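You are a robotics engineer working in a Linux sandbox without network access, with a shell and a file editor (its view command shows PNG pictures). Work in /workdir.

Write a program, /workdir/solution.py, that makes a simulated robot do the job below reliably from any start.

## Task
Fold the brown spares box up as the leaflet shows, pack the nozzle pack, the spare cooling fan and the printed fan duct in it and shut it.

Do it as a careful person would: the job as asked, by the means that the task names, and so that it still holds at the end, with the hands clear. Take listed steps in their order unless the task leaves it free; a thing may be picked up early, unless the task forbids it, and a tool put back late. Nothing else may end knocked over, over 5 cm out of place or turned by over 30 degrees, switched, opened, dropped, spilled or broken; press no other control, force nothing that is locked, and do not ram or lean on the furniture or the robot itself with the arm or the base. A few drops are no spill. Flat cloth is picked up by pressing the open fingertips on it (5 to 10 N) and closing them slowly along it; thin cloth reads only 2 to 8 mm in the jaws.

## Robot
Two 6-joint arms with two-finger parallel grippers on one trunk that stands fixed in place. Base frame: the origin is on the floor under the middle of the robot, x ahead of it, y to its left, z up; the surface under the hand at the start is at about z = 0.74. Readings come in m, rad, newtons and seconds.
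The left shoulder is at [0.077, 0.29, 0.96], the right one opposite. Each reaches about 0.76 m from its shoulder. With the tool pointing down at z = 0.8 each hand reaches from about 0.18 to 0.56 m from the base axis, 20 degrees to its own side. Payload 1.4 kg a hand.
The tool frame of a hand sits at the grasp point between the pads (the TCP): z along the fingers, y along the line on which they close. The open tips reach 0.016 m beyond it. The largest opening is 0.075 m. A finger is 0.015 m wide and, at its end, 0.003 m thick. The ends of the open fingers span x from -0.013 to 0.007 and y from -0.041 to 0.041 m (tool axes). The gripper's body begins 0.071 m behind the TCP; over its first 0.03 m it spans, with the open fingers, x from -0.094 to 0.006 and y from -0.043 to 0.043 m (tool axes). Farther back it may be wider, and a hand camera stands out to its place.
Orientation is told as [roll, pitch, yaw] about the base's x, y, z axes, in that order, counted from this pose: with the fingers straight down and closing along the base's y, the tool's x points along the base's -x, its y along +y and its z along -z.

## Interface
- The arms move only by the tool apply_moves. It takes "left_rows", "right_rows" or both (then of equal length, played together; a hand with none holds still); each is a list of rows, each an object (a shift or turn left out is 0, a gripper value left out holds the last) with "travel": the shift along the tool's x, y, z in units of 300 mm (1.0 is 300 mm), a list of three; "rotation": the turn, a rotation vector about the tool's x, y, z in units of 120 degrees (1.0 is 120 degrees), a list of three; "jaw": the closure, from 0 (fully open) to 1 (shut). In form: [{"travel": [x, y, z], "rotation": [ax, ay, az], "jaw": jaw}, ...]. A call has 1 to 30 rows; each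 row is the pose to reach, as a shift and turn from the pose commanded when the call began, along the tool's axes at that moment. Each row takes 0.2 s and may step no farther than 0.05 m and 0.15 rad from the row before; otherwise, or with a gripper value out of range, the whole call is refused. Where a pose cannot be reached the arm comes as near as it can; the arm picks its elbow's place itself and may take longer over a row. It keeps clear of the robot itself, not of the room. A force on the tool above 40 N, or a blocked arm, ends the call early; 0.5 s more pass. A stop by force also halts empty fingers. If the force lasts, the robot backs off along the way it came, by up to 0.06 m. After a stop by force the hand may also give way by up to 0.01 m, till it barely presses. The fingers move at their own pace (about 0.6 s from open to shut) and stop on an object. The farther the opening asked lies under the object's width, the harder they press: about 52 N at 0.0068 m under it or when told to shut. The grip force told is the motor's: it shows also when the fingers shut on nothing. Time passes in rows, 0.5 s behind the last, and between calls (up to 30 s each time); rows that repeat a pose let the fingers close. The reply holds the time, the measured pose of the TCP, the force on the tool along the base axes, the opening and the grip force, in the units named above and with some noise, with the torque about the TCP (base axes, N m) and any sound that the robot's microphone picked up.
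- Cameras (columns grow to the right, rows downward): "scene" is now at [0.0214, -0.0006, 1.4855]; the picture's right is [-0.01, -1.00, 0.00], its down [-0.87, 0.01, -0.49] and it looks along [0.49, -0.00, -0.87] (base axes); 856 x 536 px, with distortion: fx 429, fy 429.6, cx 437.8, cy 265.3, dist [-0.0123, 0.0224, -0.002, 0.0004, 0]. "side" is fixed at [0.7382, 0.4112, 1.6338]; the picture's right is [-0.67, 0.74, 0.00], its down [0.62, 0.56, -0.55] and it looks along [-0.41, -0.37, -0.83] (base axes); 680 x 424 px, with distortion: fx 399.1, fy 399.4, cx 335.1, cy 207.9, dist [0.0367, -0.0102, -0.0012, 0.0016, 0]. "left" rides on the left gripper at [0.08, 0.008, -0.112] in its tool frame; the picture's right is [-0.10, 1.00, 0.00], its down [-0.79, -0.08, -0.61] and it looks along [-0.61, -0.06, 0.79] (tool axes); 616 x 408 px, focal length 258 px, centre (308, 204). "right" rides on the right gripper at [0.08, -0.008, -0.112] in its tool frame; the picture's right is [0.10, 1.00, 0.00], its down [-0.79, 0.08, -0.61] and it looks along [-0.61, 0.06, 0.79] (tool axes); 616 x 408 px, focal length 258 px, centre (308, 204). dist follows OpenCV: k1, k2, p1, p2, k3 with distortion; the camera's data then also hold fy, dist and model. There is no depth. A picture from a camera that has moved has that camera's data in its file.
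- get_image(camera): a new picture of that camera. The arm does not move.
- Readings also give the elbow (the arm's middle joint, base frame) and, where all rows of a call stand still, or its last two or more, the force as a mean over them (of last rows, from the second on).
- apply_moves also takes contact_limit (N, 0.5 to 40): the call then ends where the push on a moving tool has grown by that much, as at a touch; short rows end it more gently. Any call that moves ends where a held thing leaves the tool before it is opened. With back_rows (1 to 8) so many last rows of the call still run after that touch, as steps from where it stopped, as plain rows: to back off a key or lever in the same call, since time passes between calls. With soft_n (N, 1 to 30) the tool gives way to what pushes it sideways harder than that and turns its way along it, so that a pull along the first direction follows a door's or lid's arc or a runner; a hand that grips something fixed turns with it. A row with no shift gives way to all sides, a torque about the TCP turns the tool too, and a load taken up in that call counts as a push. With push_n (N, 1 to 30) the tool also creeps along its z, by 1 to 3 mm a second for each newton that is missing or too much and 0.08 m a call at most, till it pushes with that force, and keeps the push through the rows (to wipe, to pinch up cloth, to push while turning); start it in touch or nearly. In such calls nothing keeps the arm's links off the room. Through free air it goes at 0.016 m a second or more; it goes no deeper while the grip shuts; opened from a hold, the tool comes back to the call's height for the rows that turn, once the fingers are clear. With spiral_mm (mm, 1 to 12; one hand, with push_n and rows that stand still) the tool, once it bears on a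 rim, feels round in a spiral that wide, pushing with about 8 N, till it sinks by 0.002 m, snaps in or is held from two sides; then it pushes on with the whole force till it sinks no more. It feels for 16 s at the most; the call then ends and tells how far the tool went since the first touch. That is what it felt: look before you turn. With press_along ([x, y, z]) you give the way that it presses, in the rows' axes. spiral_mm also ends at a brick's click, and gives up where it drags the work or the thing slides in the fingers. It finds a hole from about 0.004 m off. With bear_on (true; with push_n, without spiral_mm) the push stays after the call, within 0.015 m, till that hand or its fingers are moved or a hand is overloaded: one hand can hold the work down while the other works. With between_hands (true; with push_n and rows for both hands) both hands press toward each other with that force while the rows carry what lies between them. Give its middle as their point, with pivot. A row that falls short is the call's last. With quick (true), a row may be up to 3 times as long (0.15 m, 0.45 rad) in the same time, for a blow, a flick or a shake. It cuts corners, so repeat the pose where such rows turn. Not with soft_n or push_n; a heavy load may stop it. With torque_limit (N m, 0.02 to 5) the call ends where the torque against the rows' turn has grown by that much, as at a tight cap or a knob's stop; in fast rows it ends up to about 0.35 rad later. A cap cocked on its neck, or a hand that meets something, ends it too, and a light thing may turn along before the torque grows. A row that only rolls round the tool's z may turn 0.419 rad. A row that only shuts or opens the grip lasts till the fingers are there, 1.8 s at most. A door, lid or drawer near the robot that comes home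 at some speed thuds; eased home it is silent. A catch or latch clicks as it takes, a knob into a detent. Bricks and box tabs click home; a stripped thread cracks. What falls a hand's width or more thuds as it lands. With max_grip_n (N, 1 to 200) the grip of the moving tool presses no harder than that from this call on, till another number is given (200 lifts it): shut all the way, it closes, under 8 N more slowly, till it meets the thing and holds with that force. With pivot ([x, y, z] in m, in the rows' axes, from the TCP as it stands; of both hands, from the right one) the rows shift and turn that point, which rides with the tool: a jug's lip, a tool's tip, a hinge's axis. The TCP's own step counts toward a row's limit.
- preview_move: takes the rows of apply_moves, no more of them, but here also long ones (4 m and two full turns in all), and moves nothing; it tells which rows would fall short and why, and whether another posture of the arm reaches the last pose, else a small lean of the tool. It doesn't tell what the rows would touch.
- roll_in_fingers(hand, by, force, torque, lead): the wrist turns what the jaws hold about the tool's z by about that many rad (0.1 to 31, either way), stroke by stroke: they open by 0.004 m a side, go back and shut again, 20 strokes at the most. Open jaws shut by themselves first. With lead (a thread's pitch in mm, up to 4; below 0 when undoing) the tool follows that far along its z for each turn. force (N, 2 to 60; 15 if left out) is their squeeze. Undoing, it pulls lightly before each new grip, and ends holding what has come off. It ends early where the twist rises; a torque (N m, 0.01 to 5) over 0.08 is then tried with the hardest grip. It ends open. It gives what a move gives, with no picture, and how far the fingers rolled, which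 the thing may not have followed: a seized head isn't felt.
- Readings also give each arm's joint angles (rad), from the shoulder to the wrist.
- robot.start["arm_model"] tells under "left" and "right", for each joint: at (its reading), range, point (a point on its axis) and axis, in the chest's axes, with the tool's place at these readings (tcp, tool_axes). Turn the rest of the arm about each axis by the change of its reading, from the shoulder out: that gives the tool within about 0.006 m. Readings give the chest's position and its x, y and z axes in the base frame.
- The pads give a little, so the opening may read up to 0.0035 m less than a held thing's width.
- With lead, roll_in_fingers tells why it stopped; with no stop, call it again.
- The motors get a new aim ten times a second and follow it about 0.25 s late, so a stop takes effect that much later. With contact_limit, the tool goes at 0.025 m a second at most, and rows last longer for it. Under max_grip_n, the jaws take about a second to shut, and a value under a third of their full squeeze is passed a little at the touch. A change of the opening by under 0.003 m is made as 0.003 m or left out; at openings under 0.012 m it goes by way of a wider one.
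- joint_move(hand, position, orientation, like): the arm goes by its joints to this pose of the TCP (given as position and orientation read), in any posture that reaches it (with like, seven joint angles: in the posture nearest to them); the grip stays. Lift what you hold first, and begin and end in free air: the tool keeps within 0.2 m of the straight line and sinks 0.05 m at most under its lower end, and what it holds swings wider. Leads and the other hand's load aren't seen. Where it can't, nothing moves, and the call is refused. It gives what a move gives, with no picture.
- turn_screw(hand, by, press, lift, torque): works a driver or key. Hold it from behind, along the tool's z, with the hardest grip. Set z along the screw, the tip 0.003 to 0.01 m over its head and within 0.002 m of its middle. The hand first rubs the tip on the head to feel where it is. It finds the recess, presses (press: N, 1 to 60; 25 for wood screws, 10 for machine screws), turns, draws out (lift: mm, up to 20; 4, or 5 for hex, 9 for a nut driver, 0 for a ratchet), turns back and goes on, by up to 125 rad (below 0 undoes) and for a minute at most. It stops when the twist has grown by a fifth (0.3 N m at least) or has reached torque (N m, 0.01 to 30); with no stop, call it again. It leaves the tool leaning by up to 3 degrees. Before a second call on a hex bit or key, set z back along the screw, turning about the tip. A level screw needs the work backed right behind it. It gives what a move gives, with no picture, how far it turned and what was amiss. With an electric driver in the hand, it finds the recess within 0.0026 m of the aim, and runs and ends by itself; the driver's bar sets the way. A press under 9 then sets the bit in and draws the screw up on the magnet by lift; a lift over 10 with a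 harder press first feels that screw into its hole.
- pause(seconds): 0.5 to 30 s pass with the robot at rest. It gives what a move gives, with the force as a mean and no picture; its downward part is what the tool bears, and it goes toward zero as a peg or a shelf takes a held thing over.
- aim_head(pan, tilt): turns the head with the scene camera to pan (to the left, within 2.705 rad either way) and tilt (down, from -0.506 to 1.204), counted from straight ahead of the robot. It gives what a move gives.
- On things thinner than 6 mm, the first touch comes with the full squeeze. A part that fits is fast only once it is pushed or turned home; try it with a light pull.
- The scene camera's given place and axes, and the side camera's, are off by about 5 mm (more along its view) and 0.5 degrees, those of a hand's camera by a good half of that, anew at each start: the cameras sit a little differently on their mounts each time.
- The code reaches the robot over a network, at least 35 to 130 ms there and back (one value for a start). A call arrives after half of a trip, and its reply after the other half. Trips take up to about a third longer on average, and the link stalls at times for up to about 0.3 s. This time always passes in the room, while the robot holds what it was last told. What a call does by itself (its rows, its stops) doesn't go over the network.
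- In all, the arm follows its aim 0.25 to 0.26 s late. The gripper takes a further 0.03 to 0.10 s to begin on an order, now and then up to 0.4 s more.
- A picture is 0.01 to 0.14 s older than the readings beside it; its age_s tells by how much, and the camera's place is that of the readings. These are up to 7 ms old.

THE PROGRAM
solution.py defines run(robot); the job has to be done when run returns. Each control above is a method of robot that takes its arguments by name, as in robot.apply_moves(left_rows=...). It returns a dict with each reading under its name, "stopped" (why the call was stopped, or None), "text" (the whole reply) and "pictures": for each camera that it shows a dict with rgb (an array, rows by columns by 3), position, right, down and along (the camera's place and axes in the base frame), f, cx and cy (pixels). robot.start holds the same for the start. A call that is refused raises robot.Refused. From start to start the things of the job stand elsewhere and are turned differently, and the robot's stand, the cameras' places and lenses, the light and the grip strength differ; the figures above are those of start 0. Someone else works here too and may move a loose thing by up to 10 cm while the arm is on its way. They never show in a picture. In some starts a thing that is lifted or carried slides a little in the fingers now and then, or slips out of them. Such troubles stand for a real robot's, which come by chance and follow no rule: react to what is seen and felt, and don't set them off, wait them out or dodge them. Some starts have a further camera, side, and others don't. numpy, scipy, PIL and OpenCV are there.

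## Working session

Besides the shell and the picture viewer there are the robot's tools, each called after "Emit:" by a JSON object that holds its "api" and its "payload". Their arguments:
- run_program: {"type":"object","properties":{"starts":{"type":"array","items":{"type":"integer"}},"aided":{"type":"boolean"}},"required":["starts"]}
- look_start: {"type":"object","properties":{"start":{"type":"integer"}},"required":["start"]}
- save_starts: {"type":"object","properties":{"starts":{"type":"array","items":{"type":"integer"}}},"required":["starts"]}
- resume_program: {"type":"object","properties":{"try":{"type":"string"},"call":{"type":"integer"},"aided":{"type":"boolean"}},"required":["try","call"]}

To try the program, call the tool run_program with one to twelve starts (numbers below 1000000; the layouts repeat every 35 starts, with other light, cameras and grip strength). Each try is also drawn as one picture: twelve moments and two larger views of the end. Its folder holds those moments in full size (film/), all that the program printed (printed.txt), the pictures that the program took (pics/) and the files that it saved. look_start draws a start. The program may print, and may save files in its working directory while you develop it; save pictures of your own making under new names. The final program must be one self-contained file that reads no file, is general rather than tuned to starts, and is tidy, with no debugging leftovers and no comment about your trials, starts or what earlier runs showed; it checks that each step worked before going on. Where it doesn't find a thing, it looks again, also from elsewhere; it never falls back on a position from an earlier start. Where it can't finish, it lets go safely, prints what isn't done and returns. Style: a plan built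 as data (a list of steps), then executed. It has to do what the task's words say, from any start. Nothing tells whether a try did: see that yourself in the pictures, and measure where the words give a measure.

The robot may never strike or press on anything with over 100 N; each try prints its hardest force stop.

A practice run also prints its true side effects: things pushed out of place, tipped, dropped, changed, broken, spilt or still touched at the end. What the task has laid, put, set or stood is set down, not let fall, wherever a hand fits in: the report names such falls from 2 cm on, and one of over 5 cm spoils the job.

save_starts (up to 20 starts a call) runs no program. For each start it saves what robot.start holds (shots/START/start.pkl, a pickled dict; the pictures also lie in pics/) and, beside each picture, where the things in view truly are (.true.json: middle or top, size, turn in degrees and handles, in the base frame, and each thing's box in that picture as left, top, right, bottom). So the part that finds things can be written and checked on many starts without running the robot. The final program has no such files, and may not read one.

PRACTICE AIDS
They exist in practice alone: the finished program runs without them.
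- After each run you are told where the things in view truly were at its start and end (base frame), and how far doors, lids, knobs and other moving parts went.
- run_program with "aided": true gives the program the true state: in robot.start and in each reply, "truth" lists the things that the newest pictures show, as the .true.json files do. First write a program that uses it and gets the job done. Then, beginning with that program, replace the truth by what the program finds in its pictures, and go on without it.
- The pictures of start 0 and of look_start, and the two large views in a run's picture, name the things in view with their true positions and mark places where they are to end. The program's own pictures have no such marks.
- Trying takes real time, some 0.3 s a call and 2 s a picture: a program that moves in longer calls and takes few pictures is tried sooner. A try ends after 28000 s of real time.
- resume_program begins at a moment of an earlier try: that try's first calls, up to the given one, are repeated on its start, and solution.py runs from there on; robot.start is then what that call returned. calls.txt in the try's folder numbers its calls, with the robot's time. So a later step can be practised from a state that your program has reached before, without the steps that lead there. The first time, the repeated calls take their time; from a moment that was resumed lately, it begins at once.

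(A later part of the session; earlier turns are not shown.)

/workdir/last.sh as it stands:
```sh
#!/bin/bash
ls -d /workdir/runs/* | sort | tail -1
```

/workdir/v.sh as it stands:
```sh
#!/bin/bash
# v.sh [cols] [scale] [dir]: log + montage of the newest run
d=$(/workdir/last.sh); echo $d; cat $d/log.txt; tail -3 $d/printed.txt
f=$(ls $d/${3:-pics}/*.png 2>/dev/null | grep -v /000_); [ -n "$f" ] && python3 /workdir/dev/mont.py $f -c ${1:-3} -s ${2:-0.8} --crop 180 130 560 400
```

```bash
cd /workdir && ./v.sh 3 .7
```

```text
/workdir/runs/035_start0
  pinch front start 0 inset 12 0 1 0 45 [56. 45. 62.]
    look 164 left 232/272 -2.7,-4.1,1.4 fearL=88/91
166 bite l:-4,-60,3 e -4,-3,2 dR -0,0,-0 F -1,0,22 g68/11 | box 2,0,-0 y-0 t0 inner=89 fearR=88 fearL=91 sideR=86 sideL=84 bearR=91 bearL=91
167 bent l:8,-67,6 e 8,-10,4 dR 1,-6,-4 F -4,-1,27 g56/0 | box 3,5,-0 y-1 t0 front=46 inner=95 top=4 sideR=75
169 off l:-0,-58,121 e -0,-1,-1 dR -1,1,-0 F -4,1,-2 g72/0 | box 2,6,1 y-1 t0 inner=87 top=2 front=24 sideR=71
    look 170 left 148/210 0.6,-4.8,-0.1 sideR=86/71 fearL=88/91
  pinch front start 24 inset 13 -20 1 0 60 [96. 60. 50.]
    look 172 left 214/327 0.9,-0.0,0.4 sideR=86/71 fearL=88/91
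174 bite l:-22,-57,3 e -2,-1,1 dR 0,0,-0 F 2,-4,21 g62/10 | box 1,-0,-0 y-0 t0 
    >> 175 stopped in row 13 (left hand): the held thing left the tool; the commanded pose is now the measured one
176 off l:-20,-56,116 e 0,0,-16 dR 4,-2,0 F -1,0,-2 g75/0 | box 0,8,1 y-1 t0 front=38 fearR=89 sideR=74
    look 177 left 186/258 -0.2,-8.5,-0.1 sideR=86/74 fearL=88/93
  pinch front start 37 inset 19 0 1 0 60 [99. 43. 45.]
    look 180 left 210/287 0.6,1.1,0.2 sideR=86/74 fearL=88/93
182 bite l:-3,-52,3 e -3,-2,2 dR 0,0,-0 F 1,-1,22 g60/1 | box -0,0,-0 y-0 t0 front=40
183 bent l:-2,-55,5 e -2,-6,4 dR 0,-0,-0 F 2,-3,23 g39/0 | box -0,0,-0 y-0 t0 front=100 top=3 inner=78 fearL=138 fearR=146 sideR=76 sideL=73
185 off l:-1,-53,121 e -1,-3,-1 dR -1,0,-0 F 1,-0,-1 g62/0 | box -0,0,1 y-0 t0 top=1 front=58 fearR=89 fearL=93 sideR=72
    look 186 left 125/240 -2.7,-2.4,1.3 sideL=82/72 sideR=86/72 fearL=88/93 front=51/58 inner=87/78
== mark front call 186 t=568
  tuck (1, 0, 0) 0.3
    look 188 left 123/214 -1.4,-2.5,-1.1 sideL=82/72 sideR=86/72 fearL=88/93 front=51/58 inner=87/78
189 tuck l:-13,-86,63 e -1,-0,2 dR 0,-0,-0 F -1,0,3 g66/0 | box -5,-4,1 y-0 t0 inner=91 front=55
190 tuck l:-14,-82,58 e -2,-4,4 dR -0,0,-0 F -0,-2,5 g66/0 | box -5,-4,1 y-0 t0 inner=102
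191 tuck l:-13,-67,59 e -1,1,5 dR 0,-0,0 F 4,-5,5 g66/0 | box -4,-3,-0 y-0 t0 front=70 fearL=111 fearR=110 sideR=75
192 tuck l:-13,-53,56 e -1,3,2 dR 1,0,0 F 7,-4,2 g66/0 | box -4,-2,-0 y-0 t0 inner=100 front=83 fearL=129 fearR=128 sideL=82 sideR=82
193 tuck l:-12,-40,53 e -0,4,1 dR 1,0,-0 F 2,-2,2 g66/0 | box -5,3,-0 y-0 t0 front=89 fearR=90 fearL=137 sideL=88 sideR=85
194 tuck l:-14,-33,35 e -2,5,-8 dR 1,0,-0 F 0,-1,2 g55/0 | box -4,2,-0 y-0 t0 top=4 inner=120 fearL=89 sideL=85
195 tuck l:-14,-39,24 e -2,0,-10 dR -0,0,0 F 4,-3,1 g39/14 | box -4,-6,2 y-0 t1 inner=128 top=1
196 tuck l:-14,-51,23 e -2,-7,-1 dR -0,0,-0 F 1,-1,6 g21/16 | box -4,-1,-0 y-0 t0 inner=130 top=25 sideL=88 sideR=87
197 tuck l:-15,-59,23 e -3,-7,9 dR -0,0,-0 F -3,1,4 g13/12 | box -4,0,1 y1 t0 inner=125 top=45
198 tuck l:-13,-62,23 e -1,-2,9 dR -1,0,0 F -2,2,3 g8/52 | box -3,1,1 y-0 t0 inner=123 top=56
199 held l:-13,-62,23 e -1,-2,9 dR -1,0,0 F -2,2,3 g8/51 | box -3,1,1 y-0 t0 
200 off l:-12,-64,92 e 1,2,-1 dR 0,0,0 F -0,0,-2 g35/0 | box -3,0,1 y-0 t0 inner=87 top=29 front=59 fearL=88 fearR=88 sideL=86
    look 201 left 189/222 3.8,-0.3,-0.5 
== mark tuck call 202 t=590
```

```bash
cd /workdir && wc -l src/*.py exp/*.py dev/*.py
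```

```text
   76 src/00_head.py
  164 src/10_box.py
  140 src/20_arm.py
  125 src/30_vision.py
  165 src/40_belief.py
  104 src/45_room.py
  212 src/50_rig.py
  212 src/60_fold.py
  104 exp/_dev.py
    8 exp/e0.py
    5 exp/e1.py
    5 exp/e2.py
    9 exp/e3.py
    5 exp/e4.py
   73 dev/box.py
   23 dev/dry.py
   37 dev/kin.py
   19 dev/mont.py
  113 dev/mot.py
   97 dev/see.py
 1696 total
```

```bash
cd /workdir && cat src/00_head.py src/10_box.py src/20_arm.py
```

```text
"""Fold the spares box as its leaflet shows, pack the three spares in it and shut it."""
from functools import partial
from itertools import product

import cv2
import numpy as np
from scipy.spatial.transform import Rotation

HANDS = ("left", "right")
OTHER = {"left": "right", "right": "left"}
TABLE = 0.74
X, Y, Z = np.eye(3)


class Setback(Exception):
    """A step did not work out; the message says what is amiss."""


class Slipped(Setback):
    """What the fingers held has left them."""


# ---------------------------------------------------------------- geometry

def sin(degrees):
    return np.sin(np.radians(degrees))


def cos(degrees):
    return np.cos(np.radians(degrees))


def norm(v):
    return np.linalg.norm(v, axis=-1)


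def unit(v):
    v = np.asarray(v, float)
    return v / np.maximum(norm(v), 1e-12)[..., None]


def skew(a):
    return np.array([[0, -a[2], a[1]], [a[2], 0, -a[0]], [-a[1], a[0], 0.0]])


def turn(vector):
    """Rotation matrix of a rotation vector (rad)."""
    angle = np.sqrt(np.dot(vector, vector))
    if angle < 1e-9:
        return np.eye(3)
    k = skew(np.asarray(vector) / angle)
    return np.eye(3) + np.sin(angle) * k + (1 - np.cos(angle)) * k @ k


def about(axis, degrees):
    return turn(np.asarray(axis, float) * np.radians(degrees))


def rotvec(R):
    v = np.array([R[2, 1] - R[1, 2], R[0, 2] - R[2, 0], R[1, 0] - R[0, 1]]) / 2
    s, c = np.sqrt(v @ v), (R[0, 0] + R[1, 1] + R[2, 2] - 1) / 2
    if c < -0.99:
        return Rotation.from_matrix(R).as_rotvec()
    return v * (np.arctan2(s, c) / s if s > 1e-9 else 1.0)


def squared_up(columns):
    u, _, v = np.linalg.svd(np.array(columns, float).T)
    return u @ v


def read_pose(reply, hand):
    turned = Rotation.from_euler("xyz", reply[hand + "_orientation"]).as_matrix()
    return np.array(reply[hand + "_position"], float), turned @ np.diag([-1.0, 1.0, -1.0])


# ---------------------------------------------------------------- the box's cutting pattern
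# Box frame: origin in the middle of the bottom, x along its length, y toward the lid, z up.

CARD = 0.0028


def mirrored(points):
    return [(-x, y) for x, y in reversed(points)]


def whole(half):
    return half + mirrored(half)


SIDE = [(86.5, -65.7), (135.7, -65.7), (135.7, 65.7), (86.5, 65.7)]
FRONT_EAR = [(90, -125), (124.2, -125), (134, -105.7), (134, -65.7), (90, -65.7)]
BACK_EAR = [(90, 65.7), (134, 65.7), (134, 103.3), (123.7, 122), (90, 122)]
WING = [(82, 124.5), (91, 127), (100.4, 134.6), (110.8, 147.6), (122.5, 168), (122.5, 224), (82, 239)]

# name: panel it hangs on, middle of its crease, direction away from the crease, outline (mm, lying flat)
PANELS = {
    "base": (None, (0, 0), (0, 0), whole([(86.5, -69.1), (86.5, 69.2)])),
    "sideL": ("base", (-86.5, 0), (-1, 0), mirrored(SIDE)),
    "sideR": ("base", (86.5, 0), (1, 0), SIDE),
    "fearL": ("sideL", (-112, -65.7), (0, -1), mirrored(FRONT_EAR)),
    "fearR": ("sideR", (112, -65.7), (0, -1), FRONT_EAR),
    "bearL": ("sideL", (-112, 65.7), (0, 1), mirrored(BACK_EAR)),
    "bearR": ("sideR", (112, 65.7), (0, 1), BACK_EAR),
    "front": ("base", (0, -69.1), (0, -1), whole([(86.5, -118), (86.5, -69.1)])),
    "top": ("front", (0, -118), (0, -1), whole([(84, -124.7), (84, -118)])),
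    "inner": ("top", (0, -124.7), (0, -1), whole([(81, -171.5), (84, -124.7)])),
    "back": ("base", (0, 69.2), (0, 1), whole([(86.5, 69.2), (86.5, 118.1)])),
    "lid": ("back", (0, 118.1), (0, 1), whole([(82.4, 118.1), (82.4, 246.2)])),
    "wingL": ("lid", (-82, 182), (-1, 0), mirrored(WING)),
    "wingR": ("lid", (82, 182), (1, 0), WING),
    "flap": ("lid", (0, 246.2), (0, 1), whole([(77, 246.2), (65.5, 286)])),
}
NAMES = list(PANELS)
INDEX = {name: i for i, name in enumerate(NAMES)}
PARENT = [INDEX.get(p[0], -1) for p in PANELS.values()]
PIVOT = np.array([(*p[1], 0) for p in PANELS.values()]) / 1000
AWAY = np.array([(*p[2], 0) for p in PANELS.values()], float)
AXIS = np.cross(AWAY, Z)
OUTLINE = [np.array(p[3]) / 1000 for p in PANELS.values()]


def carried():
    """carried()[i, j]: folding crease i moves panel j."""
    table = np.eye(len(NAMES), dtype=bool)
    for j in range(1, len(NAMES)):
        table[:, j] |= table[:, PARENT[j]]
    return table


def moved_by(name):
    return [other for other, moved in zip(NAMES, CARRIES[INDEX[name]]) if moved]


def half_planes(outline):
    along = np.roll(outline, -1, 0) - outline
    normals = unit(np.stack([along[:, 1], -along[:, 0]], 1))
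    return normals, (normals * outline).sum(1)


CARRIES = carried()
BOUNDS = [half_planes(o) for o in OUTLINE]


def edge_samples(step=0.004):
    """Points along all panel edges: panel number, place, outward normal."""
    rows = []
    for i, outline in enumerate(OUTLINE):
        for a, b, normal in zip(outline, np.roll(outline, -1, 0), BOUNDS[i][0]):
            count = max(1, int(norm(b - a) / step))
            for share in (np.arange(count) + 0.5) / count:
                p = a + (b - a) * share
                on_tab = NAMES[i] == "inner" and p[1] < -0.171 and 0.032 < abs(p[0]) < 0.065
                rows.append((i, *(p + normal * 0.0025 * on_tab), 0, *normal, 0))
    rows = np.array(rows)
    return rows[:, 0].astype(int), rows[:, 1:4], rows[:, 4:7]


EDGE_PANEL, EDGE_POINT, EDGE_NORMAL = edge_samples()


class Box:
    """The box at one pose with one set of crease angles (rad)."""

    def __init__(self, p, R, angles):
        self.p, self.R, self.angles = np.array(p, float), R, np.array(angles, float)
        turns, shifts = [R], [self.p]
        for i in range(1, len(NAMES)):
            fold = turn(AXIS[i] * angles[i])
            turns.append(turns[PARENT[i]] @ fold)
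            shifts.append(turns[PARENT[i]] @ (PIVOT[i] - fold @ PIVOT[i]) + shifts[PARENT[i]])
        self.turns, self.shifts = np.array(turns), np.array(shifts)

    def __getitem__(self, name):
        return np.degrees(self.angles[INDEX[name]])

    @property
    def yaw(self):
        return np.degrees(np.arctan2(self.R[1, 0], self.R[0, 0]))

    def folded(self, **degrees):
        angles = self.angles.copy()
        for name, angle in degrees.items():
            angles[INDEX[name]] = np.radians(angle)
        return Box(self.p, self.R, angles)

    def at(self, *mm, on="base"):
        """Where a point of the flat pattern (mm) now is."""
        return self.turns[INDEX[on]] @ np.array(mm) / 1000 + self.shifts[INDEX[on]]

    def flat(self):
        """Names of the panels that lie on the table."""
        return [name for i, name in enumerate(NAMES) if (abs(self.angles[CARRIES[:, i]]) < 0.1).all()]

    def cast(self, eye, points, skip=None):
        """First panel on the rays from eye through points, and how far along (1 is at the point)."""
        nearest, panel = np.full(len(points), np.inf), np.full(len(points), -1)
        for i, (normals, limits) in enumerate(BOUNDS):
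            origin, rays = (eye - self.shifts[i]) @ self.turns[i], (points - eye) @ self.turns[i]
            share = (np.sign(origin[2]) * CARD / 2 - origin[2]) / np.where(abs(rays[:, 2]) < 1e-9, 1e-9, rays[:, 2])
            hit = (share > 0) & (share < nearest)
            hit &= ((origin[:2] + share[:, None] * rays[:, :2]) @ normals.T < limits).all(1)
            if skip is not None:
                hit &= skip != i
            nearest[hit], panel[hit] = share[hit], i
        return panel, nearest

    def distance(self, points, skip=()):
        """Distance of each point from the card."""
        least = np.full(points.shape[:-1], np.inf)
        for i, (normals, limits) in enumerate(BOUNDS):
            if NAMES[i] not in skip:
                local = (points - self.shifts[i]) @ self.turns[i]
                beside = norm(np.maximum(local[..., :2] @ normals.T - limits, 0))
                least = np.minimum(least, np.hypot(beside, np.maximum(abs(local[..., 2]) - CARD / 2, 0)))
        return least


class Crease:
    """A place on a crease, with angles counted from the plane of the panel that it hangs on."""

    def __init__(self, box, name, along=0.0):
        i = INDEX[name]
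        parent = box.turns[PARENT[i]]
        self.axis, self.out, self.up = parent @ AXIS[i], parent @ AWAY[i], parent[:, 2]
        self.origin = box.turns[i] @ (PIVOT[i] + abs(AXIS[i]) * along / 1000) + box.shifts[i]

    def way(self, angle):
        return self.out * cos(angle) + self.up * sin(angle)

    def at(self, radius, angle=0.0, above=0.0):
        """A point (mm) of the panel when it stands at this angle."""
        return self.origin + (self.way(angle) * radius + self.way(angle + 90) * above) / 1000

    def astride(self, angle, inner, pitch=0.0):
        """Tool axes with the hand out along the panel and the finger `inner` on its inner face."""
        z, y = -self.way(angle), inner * self.way(angle + 90)
        return np.column_stack([np.cross(y, z), y, z]) @ about(Y, pitch)


# ---------------------------------------------------------------- arms

JOINTS = [0, 1, 3, 4, 5, 6]                       # of the seven told, the third is fixed
SERVO = np.array([80, 80, 80, 10, 10, 10.0])      # N m per rad
REACH = 0.016                                     # fingertips beyond the TCP
OPEN = 0.075

# What is estimated of an arm, with its spread at the outset.
ERRORS = {
    "zero": np.radians([1.5, 1.5, 1.5, 2, 2, 2]),                 # joint zeros
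    "foot": np.array([0.007, 0.007, 0.005, 0.01, 0.01, 0.01]),    # place of the arm's foot
    "mount": np.array([0.003, 0.003, 0.003, 0.006, 0.006, 0.006]),  # hand camera
    "flex": np.array([1e-6, 0.0007, 0.0015, 0.004, 0.006, 1e-6]),   # rad per N m between motor and link
    "play": np.array([0.002, 0.0015, 0.0015, 0.003, 0.004, 0.004]),  # the rest, valid near one posture
}
USUAL_FLEX = np.array([0.001, 0.001, 0.0012, 0.012, 0.012, 0.012])
FRICTION = np.array([0.0032, 0.0062, 0.0055, 0.004, 0.0038, 0.0038])    # rad by which a joint trails
BACKLASH = np.array([0.003, 0, 0, 0, 0.001, 0.0005])


class Arm:
    """Kinematics of one arm, as read and as it truly is."""

    def __init__(self, hand, start):
        model, chest = start["arm_model"][hand], np.array(start["chest position"], float)
        self.hand = hand
        self.rest = np.array(model["at"])[JOINTS]
        self.limits = np.array(model["range"])[JOINTS].T
        self.points = np.array(model["point"])[JOINTS] + chest
        self.axes = unit(np.array(model["axis"])[JOINTS])
        self.tcp, self.tool = np.array(model["tcp"]) + chest, squared_up(model["tool_axes"])
        self.skews = np.array([skew(a) for a in self.axes])
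        self.errors = {name: np.zeros(6) for name in ERRORS}
        p, R = read_pose(start, hand)
        camera = Camera(start["pictures"][hand])
        self.eye, self.eye_axes = R.T @ (camera.p - p), R.T @ camera.R
        self.read(start)
        self.aim_here()
        self.adrift = False          # a stop leaves the commanded pose known only roughly

    def read(self, reply):
        self.q = np.array(reply[self.hand + "_joint angles"])[JOINTS]
        self.told = read_pose(reply, self.hand)
        self.gap = reply[self.hand + "_finger_gap"]
        self.grip = reply[self.hand + "_grip_force"]
        self.force = np.array(reply[self.hand + "_contact_force"])

    def aim_here(self):
        self.wanted, self.lead = self.q.copy(), np.zeros(6)
        self.aim, self.aim_pose = self.q.copy(), self.told

    def rows(self, path):
        """Rows that take the joints along the path, each aimed ahead by what its friction holds back."""
        (origin, axes), rows = self.aim_pose, []
        for q, gap in path:
            self.lead = np.clip(self.lead + 2.5 * (q - self.wanted), -FRICTION, FRICTION)
            self.wanted, self.aim = q, np.clip(q + self.lead, self.limits[0] + 0.005, self.limits[1] - 0.005)
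            p, R = self.aim_pose = self.chain(self.aim)[:2]
            rows.append({"travel": (axes.T @ (p - origin) / 0.3).tolist(),
                         "rotation": (rotvec(axes.T @ R) / np.radians(120)).tolist(),
                         "jaw": float(np.clip(1 - gap / OPEN, 0, 1))})
        return rows

    def facing(self, bearing):
        """An easy posture with the arm turned this way (rad)."""
        here = np.arctan2(*np.cross(self.axes[1], Z)[1::-1])
        first = self.rest[0] + (bearing - here) * np.sign(self.axes[0, 2])
        return np.array([first, 0.4, 1.4, 1.3, 1.57, 0.0])

    def chain(self, q):
        """TCP, tool axes, joint points and joint axes by the model alone."""
        d = (q - self.rest)[:, None, None]
        steps = np.eye(3) + np.sin(d) * self.skews + (1 - np.cos(d)) * self.skews @ self.skews
        R, t, points, axes = np.eye(3), np.zeros(3), np.empty((6, 3)), np.empty((6, 3))
        for i in range(6):
            points[i], axes[i] = R @ self.points[i] + t, R @ self.axes[i]
            R = R @ steps[i]
            t = points[i] - R @ self.points[i]
        return R @ self.tcp + t, R @ self.tool, points, axes

    @staticmethod
    def jacobian(point, points, axes):
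        r = point - points
        sweep = axes[:, [1, 2, 0]] * r[:, [2, 0, 1]] - axes[:, [2, 0, 1]] * r[:, [1, 2, 0]]
        return np.vstack([sweep.T, axes.T])

    def weight(self, q):
        """Torque of the arm's own weight on each joint."""
        _, R, at, axes = self.chain(q)
        places = np.array([at[0], (at[1] + at[2]) / 2, (at[2] + at[3]) / 2, (at[3] + at[4]) / 2, at[5],
                           at[5] + 0.04 * R[:, 2]])
        weights = 9.81 * np.array([0, 1.47, 0.98, 0.47, 0.4, 0.6])
        borne = np.cumsum(weights[::-1])[::-1, None]
        lever = np.cumsum((places * weights[:, None])[::-1], 0)[::-1] - borne * at
        return axes[:, 1] * lever[:, 0] - axes[:, 0] * lever[:, 1]

    def load(self, q, aim):
        return self.weight(q) - SERVO * (aim - q)

    def slip(self, q, aim):
        """How far the links stand from their motors."""
        e = self.errors
        slack = BACKLASH * np.tanh((aim - q) / 0.002)
        return e["zero"] + e["play"] + (USUAL_FLEX + e["flex"]) * self.load(q, aim) - slack

    def true_chain(self, q, aim=None):
        p, R, points, axes = self.chain(q + self.slip(q, q if aim is None else aim))
        foot, tilt = self.points[0], turn(self.errors["foot"][3:])
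        shift = foot + self.errors["foot"][:3]
        return tilt @ (p - foot) + shift, tilt @ R, (points - foot) @ tilt.T + shift, axes @ tilt.T

    def pose(self):
        return self.true_chain(self.q, self.aim)[:2]

    def solve(self, p, R, q, margin=0.03):
        """Readings at which the tool truly has this pose, and what is left to go (m)."""
        foot, tilt = self.points[0], turn(self.errors["foot"][3:])
        p, R = tilt.T @ (p - foot - self.errors["foot"][:3]) + foot, tilt.T @ R
        for _ in range(2):
            slip, last = self.slip(q, q), np.inf
            for _ in range(30):
                here, axes_here, points, axes = self.chain(q + slip)
                error = np.r_[p - here, 0.2 * rotvec(R @ axes_here.T)]
                left = norm(error)
                if left < 5e-5 or abs(last - left) < 1e-5:
                    break
                J = self.jacobian(here, points, axes) * np.array([1, 1, 1, 0.2, 0.2, 0.2])[:, None]
                step = np.linalg.solve(J.T @ J + 5e-5 * np.eye(6), J.T @ error)
                step *= min(1, 0.4 / abs(step).max())
                q, last = np.clip(q + step, self.limits[0] + margin, self.limits[1] - margin), left
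            if left > 0.01:
                break
        return q, left

    def straining(self, q, point, force, torque):
        """How far beyond q to aim so that the tool exerts this force at point, and this torque."""
        _, _, points, axes = self.true_chain(q)
        return self.jacobian(point, points, axes).T @ np.r_[force, torque] * (1 / SERVO + USUAL_FLEX)
```

```bash
cd /workdir && cat src/30_vision.py src/40_belief.py src/45_room.py
```

```text
# ---------------------------------------------------------------- pictures

class Camera:
    def __init__(self, picture):
        self.p = np.array(picture["position"], float)
        self.R = squared_up([picture["right"], picture["down"], picture["along"]])
        self.told = self.p, self.R
        self.f = np.array([picture["f"], picture.get("fy", picture["f"])])
        self.centre = np.array([picture["cx"], picture["cy"]]) - 0.5
        self.dist = np.array(picture.get("dist", np.zeros(5)), float)
        self.image = cv2.GaussianBlur(np.asarray(picture["rgb"], np.float32), (0, 0), 0.6)
        self.size = np.array(self.image.shape[1::-1])

    def project(self, points):
        local = (points - self.p) @ self.R
        depth = np.maximum(local[..., 2], 1e-3)
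        x, y = local[..., 0] / depth, local[..., 1] / depth
        k1, k2, p1, p2, k3 = self.dist
        r2 = np.minimum(x * x + y * y, 3)
        swell = 1 + k1 * r2 + k2 * r2 ** 2 + k3 * r2 ** 3
        return np.stack([x * swell + 2 * p1 * x * y + p2 * (r2 + 2 * x * x),
                         y * swell + p1 * (r2 + 2 * y * y) + 2 * p2 * x * y], -1) * self.f + self.centre

    def sees(self, points, border=4):
        uv = self.project(points)
        ahead = (points - self.p) @ self.R[:, 2] > np.maximum(0.03, 0.45 * norm(points - self.p))
        return ahead & (uv > border).all(-1) & (uv < self.size - 1 - border).all(-1)

    def rays(self, uv):
        matrix = np.array([[self.f[0], 0, self.centre[0]], [0, self.f[1], self.centre[1]], [0, 0, 1]])
        flat = cv2.undistortPoints(np.array(uv, float).reshape(-1, 1, 2), matrix, self.dist).reshape(-1, 2)
        return np.c_[flat, np.ones(len(flat))] @ self.R.T

    def colours(self, uv):
        uv = uv.astype(np.float32)
        return cv2.remap(self.image, uv[..., 0], uv[..., 1], cv2.INTER_LINEAR, borderMode=cv2.BORDER_REPLICATE)

    def across(self, points, along, out):
        """For edge points: pixel, outward normal in the picture, and pixels outward per metre moved."""
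        uv = self.project(points)
        tangent = self.project(points + along * 0.001) - uv
        normal = unit(np.stack([tangent[:, 1], -tangent[:, 0]], 1))
        scale = ((self.project(points + out * 0.001) - uv) * normal).sum(1)[:, None] * 1000
        return uv, normal * np.sign(scale), out * abs(scale)

    def profiles(self, uv, normal, reach):
        steps = np.arange(-reach, reach + 1.0)
        return steps, self.colours(uv[:, None] + normal[:, None] * steps[:, None])


def warmth(rgb):
    """About 0.26 on card, 0 on grey things and below that on the mat, in light and shade alike."""
    return (2 * rgb[..., 0] - rgb[..., 1] - rgb[..., 2]) / (rgb.sum(-1) + 20)


def best_peaks(steps, slope, score, radius, least):
    """Offset of the best peak of slope in each profile; nan where there is none."""
    peak = np.pad((slope[:, 1:-1] >= slope[:, :-2]) & (slope[:, 1:-1] > slope[:, 2:]), ((0, 0), (1, 1)))
    score = score * peak * (abs(steps) <= radius[:, None])
    k = (score * np.exp(-0.5 * (steps / radius[:, None]) ** 2)).argmax(1).clip(1, len(steps) - 2)
    i = np.arange(len(k))
    before, top, after = slope[i, k - 1], slope[i, k], slope[i, k + 1]
    fine = np.clip(0.5 * (before - after) / np.minimum(before - 2 * top + after, -1e-6), -1, 1)
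    return np.where(score[i, k] > least, steps[k] + fine, np.nan)


class Edges:
    """The box's edges that a camera should see."""

    def __init__(self, camera, box, hidden=None):
        turns, shifts = box.turns[EDGE_PANEL], box.shifts[EDGE_PANEL]
        eye = np.einsum("nij,ni->nj", turns, camera.p - shifts)
        face = np.sign(eye[:, 2]) * np.where(((eye - EDGE_POINT) * EDGE_NORMAL).sum(1) > 0, -1, 1)
        points = np.einsum("nij,nj->ni", turns, EDGE_POINT + face[:, None] * Z * CARD / 2) + shifts
        normals = np.einsum("nij,nj->ni", turns, EDGE_NORMAL)
        along = np.cross(turns[:, :, 2], normals)
        out = np.cross(unit(points - camera.p), along)
        k = np.flatnonzero(camera.sees(points) & (norm(out) > 0.3))
        if hidden is not None:
            k = k[~hidden(camera.p, points[k])]
        points, along, out, distance = points[k], along[k], unit(out[k]), norm(points[k] - camera.p)
        outward = 0.004 * normals[k] + face[k, None] * turns[k, :, 2] * CARD / 2
        out *= np.sign((outward * out).sum(1))[:, None]
        pixel = out * (distance / camera.f[0])[:, None]
        _, near = box.cast(camera.p, points - 1.5 * pixel, EDGE_PANEL[k])
        behind, beyond = box.cast(camera.p, points + 3 * pixel)
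        level = abs((box.turns[behind, :, 2] * turns[k, :, 2]).sum(1)) > 0.9
        keep = (np.minimum(near, beyond) > 1 - 0.003 / distance) & ~(level & (abs(beyond - 1) * distance < 0.012))
        self.camera, self.panel, self.on_card = camera, EDGE_PANEL[k[keep]], behind[keep] >= 0
        self.points = points[keep]
        self.uv, self.normal, self.pull = camera.across(points[keep], along[keep], out[keep])

    def strengths(self, reach):
        steps, rgb = self.camera.profiles(self.uv, self.normal, reach + 4)
        light, warm = rgb.sum(-1), warmth(rgb)
        inside, outside = (warm[:, :-6] + warm[:, 1:-5]) / 2, (warm[:, 6:] + warm[:, 5:-1]) / 2
        tint = 2 * rgb[..., 0] - rgb[..., 1] - rgb[..., 2]
        fade, shade = tint[:, 2:-4] - tint[:, 4:-2], abs(light[:, 2:-4] - light[:, 4:-2])
        finger = (light[:, 6:] < 0.45 * light[:, :-6]) & (outside > -0.05)
        card = (inside > 0.13) & (inside < 0.42)
        against_room = np.where(card & (outside < 0.09) & ~finger, fade / (light[:, :-6] + 60), 0)
        against_card = np.where(card & (outside > 0.13), shade / (light[:, :-6] + light[:, 6:] + 60), 0)
        on_card = self.on_card[:, None]
        return steps[3:-3], np.where(on_card, shade, fade), np.where(on_card, against_card, against_room)

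    def offsets(self, radius):
        """How many pixels farther out each edge is found; nan where it is not."""
        return best_peaks(*self.strengths(int(radius.max())), radius, 0.025)


FINGER_LINE = np.array([(7, 6.6, -8), (7, 2.7, 15), (6.6, 0, 15.7), (-5, 0, 16), (-14, 0, 6)]) / 1000


def finger_edges(gap):
    """Points and directions along the outline of both fingertips, in the tool frame."""
    points, along = [], []
    for side in (-1, 1):
        line = (FINGER_LINE + Y * gap / 2) * [1, side, 1]
        for j, (a, b) in enumerate(zip(line, line[1:])):
            for share in [0.5] * 4 if j == 1 else np.linspace(0.2, 0.85, 5):
                points.append(a + (b - a) * share)
                along.append(unit(b - a) * side)
    return np.array(points), np.array(along)


# ---------------------------------------------------------------- what is known of box, arms and cameras

def layout():
    sizes = [("box", 6), ("creases", len(NAMES)), ("scene", 6)]
    sizes += [((hand, name), 6) for hand in HANDS for name in ERRORS]
    ends = np.cumsum([size for _, size in sizes])
    return {key: slice(end - size, end) for (key, size), end in zip(sizes, ends)}, ends[-1]


SLOT, STATES = layout()


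class Belief:
    """A Kalman filter over the box's pose and creases and the errors of arms and cameras."""

    def __init__(self, arms):
        self.arms = arms
        self.box = Box([0.4, 0, TABLE + CARD / 2], np.eye(3), np.zeros(len(NAMES)))
        self.scene = np.zeros(6)
        self.P = np.eye(STATES) * 1e-12
        self.doubt(SLOT["scene"], [0.005, 0.005, 0.007, 0.009, 0.009, 0.009])
        for hand in HANDS:
            for name, spread in ERRORS.items():
                self.doubt(SLOT[hand, name], spread)
        self.seen_at = {hand: arms[hand].q.copy() for hand in HANDS}

    def doubt(self, slot, spread):
        """Forget these states but for the given spread."""
        self.P[slot, :] = self.P[:, slot] = 0
        self.P[slot, slot] = np.diag(np.square(spread) + 1e-12)

    def place(self, x, y, yaw, shift=0.008, twist=2.0):
        """The box lies on the table about here."""
        self.box = Box([x, y, TABLE + CARD / 2], about(Z, yaw), self.box.angles)
        self.doubt(SLOT["box"], [shift, shift, 0.0003, 0.002, 0.002, np.radians(twist)])

    def loosen(self, shift, twist):
        """The box may have slid this far (m, degrees)."""
        self.P[SLOT["box"], SLOT["box"]] += np.diag([shift, shift, 0, 0, 0, np.radians(twist)]) ** 2

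    def expect(self, spread, **degrees):
        self.box = self.box.folded(**degrees)
        for name in degrees:
            i = SLOT["creases"].start + INDEX[name]
            self.doubt(slice(i, i + 1), [np.radians(spread)])

    def spread(self, name):
        i = SLOT["creases"].start + INDEX[name]
        return np.degrees(np.sqrt(self.P[i, i]))

    def snapshot(self):
        return self.box, self.scene, {hand: dict(arm.errors) for hand, arm in self.arms.items()}

    def shift_from(self, snapshot, dx):
        box, scene, errors = snapshot
        move = dx[SLOT["box"]]
        self.box = Box(box.p + move[:3], turn(move[3:]) @ box.R, box.angles + dx[SLOT["creases"]])
        self.scene = scene + dx[SLOT["scene"]]
        for hand, arm in self.arms.items():
            arm.errors = {name: errors[hand][name] + dx[SLOT[hand, name]] for name in ERRORS}

    def fade_play(self, hand):
        """What a picture told of an arm's play holds only near that posture."""
        arm, slot = self.arms[hand], SLOT[hand, "play"]
        kept = 0.9 * np.exp(-norm(arm.q - self.seen_at[hand]) / 0.3)
        self.P[slot, :] *= kept
        self.P[:, slot] *= kept
        self.P[slot, slot] += np.diag(ERRORS["play"] ** 2) * (1 - kept ** 2)
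        arm.errors["play"] = arm.errors["play"] * kept
        self.seen_at[hand] = arm.q.copy()

    def set_camera(self, camera, name):
        """Put the camera where it truly is; return how it moves with each state."""
        J = np.zeros((6, STATES))
        if name not in HANDS:
            camera.p, camera.R = camera.told[0] + self.scene[:3], turn(self.scene[3:]) @ camera.told[1]
            J[:, SLOT["scene"]] = np.eye(6)
            return J
        arm = self.arms[name]
        p, R, points, axes = arm.true_chain(arm.q, arm.aim)
        mount = arm.errors["mount"]
        camera.p, camera.R = p + R @ (arm.eye + mount[:3]), R @ turn(mount[3:]) @ arm.eye_axes
        joints = arm.jacobian(camera.p, points, axes)
        J[:, SLOT[name, "zero"]] = J[:, SLOT[name, "play"]] = joints
        J[:, SLOT[name, "flex"]] = joints * arm.load(arm.q, arm.aim)
        J[:, SLOT[name, "mount"]] = np.kron(np.eye(2), R)
        J[:, SLOT[name, "foot"]] = np.block([[np.eye(3), -skew(camera.p - points[0])], [np.zeros((3, 3)), np.eye(3)]])
        return J

    def box_rows(self, edges, camera_moves):
        """Pixels that each edge point moves outward per unit of each state."""
        box, pull, points = self.box, edges.pull, edges.points
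        H = -np.c_[pull, np.cross(points - edges.camera.p, pull)] @ camera_moves
        H[:, SLOT["box"]] += np.c_[pull, np.cross(points - box.p, pull)]
        for i in range(1, len(NAMES)):
            pivot, axis = box.turns[i] @ PIVOT[i] + box.shifts[i], box.turns[i] @ AXIS[i]
            H[:, SLOT["creases"].start + i] = np.cross(points - pivot, pull) @ axis * CARRIES[i, edges.panel]
        return H

    def refine(self, measure, radii):
        """Fit the states to what measure(radius, P) finds, searching ever more narrowly."""
        start, dx, P = self.snapshot(), np.zeros(STATES), self.P
        prior = np.linalg.inv(self.P)
        for radius in radii:
            H, offsets, noise, searched = measure(radius, self.P)
            found = np.isfinite(offsets)
            H, offsets, noise, step = H[found], offsets[found], noise[found], np.zeros(STATES)
            for _ in range(5):
                weight = 1 / (1 + ((offsets - H @ step) / np.maximum(0.7, searched[found] / 4)) ** 2) / noise ** 2
                P = np.linalg.inv(H.T * weight @ H + prior)
                step = P @ (H.T * weight @ offsets - prior @ dx)
            dx = dx + step
            self.shift_from(start, dx)
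        self.P = (P + P.T) / 2

    def see_box(self, camera, name, hidden=None):
        """Take in a picture; return the box's edges and which of them are where they should be."""
        def measure(radius, P):
            camera_moves = self.set_camera(camera, name)
            edges = Edges(camera, self.box, hidden)
            if len(edges.uv) == 0:
                return np.zeros((0, STATES)), np.zeros(0), np.zeros(0), np.zeros(0)
            H = self.box_rows(edges, camera_moves)
            searched = np.clip(2.5 * np.sqrt((H @ P * H).sum(1)), 3, radius)
            return H, edges.offsets(searched), np.where(edges.on_card, 2.0, 1.0), searched

        self.refine(measure, (40, 28, 20, 14, 9, 6, 4, 3, 3) if name in HANDS else (12, 9, 6, 4, 3, 3))
        self.set_camera(camera, name)
        edges = Edges(camera, self.box, hidden)
        return edges, abs(edges.offsets(np.full(len(edges.uv), 3))) < 1.5 if len(edges.uv) else np.zeros(0, bool)

    def see_best(self, camera, name, guesses, hidden):
        """Take in a picture under that one of several guesses which it bears out best."""
        start, P, results = self.snapshot(), self.P, []
        for guess in guesses:
            self.shift_from(start, np.zeros(STATES))
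            self.P = P.copy()
            guess()
            edges, fits = self.see_box(camera, name, hidden)
            results.append((fits.sum() - 0.5 * (~fits).sum(), self.snapshot(), self.P, edges, fits))
        _, best, self.P, edges, fits = max(results, key=lambda result: result[0])
        self.shift_from(best, np.zeros(STATES))
        return edges, fits

    def see_fingers(self, camera, hand):
        """The open fingertips show how the hand's camera sits on its mount."""
        arm = self.arms[hand]
        tips, along = finger_edges(arm.gap)

        def measure(radius, _):
            self.set_camera(camera, hand)
            p, R = arm.pose()
            points = tips @ R.T + p
            uv, normal, pull = camera.across(points, along @ R.T, unit(np.cross(points - camera.p, along @ R.T)))
            steps, rgb = camera.profiles(uv, normal, radius + 2)
            light, searched = rgb.sum(-1), np.full(len(uv), radius)
            slope = light[:, 2:] - light[:, :-2]
            H = np.zeros((len(uv), STATES))
            H[:, SLOT[hand, "mount"]] = -np.c_[pull @ R, np.cross(points - camera.p, pull) @ R]
            offsets = best_peaks(steps[1:-1], slope, slope / (light[:, :-2] + 60), searched, 0.2)
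            return H, offsets, np.full(len(uv), 0.8), searched

        self.refine(measure, (14, 9, 5, 3, 3))


# ---------------------------------------------------------------- keeping clear

def hand_balls():
    """Balls that fill the hand: centre with the jaws shut, side that it opens to, radius."""
    rows = []
    for depth in (0.0015, 0.007, 0.013, 0.020, 0.027, 0.035, 0.044, 0.054, 0.064, 0.074):
        r = np.interp(depth, (0, 0.026, 0.046, 0.066), (0.003, 0.007, 0.015, 0.024)) / 2
        for x in np.linspace(0.007 - r, r - 0.005 - 0.93 * depth, 2 + int(depth / 0.016)):
            rows += [(x, side * r, REACH - depth, side, r) for side in (-1, 1)]
    rows += [(x, y, -0.087, 0, 0.017) for x in (-0.079, -0.056, -0.032, -0.009) for y in (-0.03, 0, 0.03)]
    rows += [(-0.044, 0, -0.115, 0, 0.033), (-0.044, 0, -0.15, 0, 0.033)]
    rows += [(0.08, 0, -0.112, 0, 0.022), (0.045, 0, -0.122, 0, 0.012), (0.015, 0, -0.122, 0, 0.012)]
    rows = np.array(rows)
    return rows[:, :3], rows[:, 3], rows[:, 4]


HAND_BALLS, HAND_SIDES, HAND_RADII = hand_balls()
RADII = np.r_[HAND_RADII, 0.036, 0.036, np.full(9, 0.045)]
FINGER_BALLS = np.r_[HAND_SIDES != 0, np.zeros(11, bool)]


def balls(arm, q, gap):
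    """Centres of the balls that fill hand and arm."""
    p, R, at, axes = arm.true_chain(q)
    hand = (HAND_BALLS + np.outer(HAND_SIDES, Y) * gap / 2) @ R.T + p
    return np.vstack([hand, at[4], at[4] + 0.025 * axes[4], np.linspace(at[3], at[2], 6),
                      np.linspace(at[2], at[1], 5)[1:4]])


def block_distance(points, middle, axes, half):
    beyond = abs((points - middle) @ axes) - half
    return norm(np.maximum(beyond, 0)) + np.minimum(beyond.max(-1), 0)


PLATFORM = np.array([-0.06, 0, 0.86]), np.eye(3), np.array([0.2, 0.42, 0.03])
LEAFLET_SIZE, LEAFLET_LEAN = np.array([0.006, 0.42, 0.297]), 30


def leaflet_block(x, y, yaw):
    """The leaflet, from the middle of its foot."""
    axes = about(Z, yaw) @ about(Y, LEAFLET_LEAN)
    return np.array([x, y, TABLE]) + axes[:, 2] * LEAFLET_SIZE[2] / 2, axes, LEAFLET_SIZE / 2


class Room:
    """What the arms have to keep clear of."""

    def __init__(self, arms):
        self.arms, self.blocks = arms, {"platform": PLATFORM}
        self.dice = np.random.default_rng(0)

    def clearance(self, hand, q, gap, box=None, other=None):
        """Least room round the arm; without a box, the fingers may touch the table."""
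        points = balls(self.arms[hand], q, gap)
        room = points[:, 2] - TABLE + (FINGER_BALLS if box is None else 0)
        for block in self.blocks.values():
            room = np.minimum(room, block_distance(points, *block))
        if box is not None:
            room = np.minimum(room, box.distance(points))
        if other is not None:
            room = np.minimum(room, (norm(points[:, None] - other) - RADII).min(1) - 0.015)
        return (room - RADII).min()

    def route(self, hand, first, last, gap, box, other, margin=0.025):
        """Postures that lead from first to last through free air."""
        arm = self.arms[hand]
        ends = [self.clearance(hand, q, gap, box, other) - 0.002 for q in (first, last)]

        def free(a, b):
            for share in self.dice.permutation(np.linspace(0, 1, int(abs(b - a).max() / 0.03) + 2)):
                q = a + (b - a) * share
                wanted = min(margin, *(room + 0.03 * abs(q - end).max() for room, end in zip(ends, (first, last))))
                if self.clearance(hand, q, gap, box, other) < wanted:
                    return False
            return True

        def raised(q, lift):
            p, R = arm.true_chain(q)[:2]
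            return arm.solve(p + lift, R, q)[0]

        if free(first, last):
            return [last]
        for attempt in range(60):
            lifts = Z * (0.04 + 0.02 * min(attempt, 6)) + self.dice.normal(size=(2, 3)) * 0.05 * (attempt > 4)
            a, b = raised(first, lifts[0]), raised(last, lifts[1])
            middle = raised((a + b) / 2, Z * 0.05 + self.dice.normal(size=3) * 0.06) if attempt > 15 else (a + b) / 2
            if free(first, a) and free(b, last) and free(a, middle) and free(middle, b):
                return [a, middle, b, last]
        raise Setback(f"the {hand} arm finds no free way")

    def hides(self, eye, points):
        """Which points an arm hides from the eye."""
        hidden = np.zeros(len(points), bool)
        length = norm(points - eye)
        rays = (points - eye) / length[:, None]
        for arm in self.arms.values():
            centres = balls(arm, arm.q, arm.gap) - eye
            ahead = rays @ centres.T
            inside = norm(centres) ** 2 - ahead ** 2 < (1.2 * RADII + 0.004) ** 2
            hidden |= (inside & (ahead > RADII) & (ahead < length[:, None]) & (norm(centres) > 1.6 * RADII)
                       & (norm(centres) > 0.045)).any(1)
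        return hidden
```

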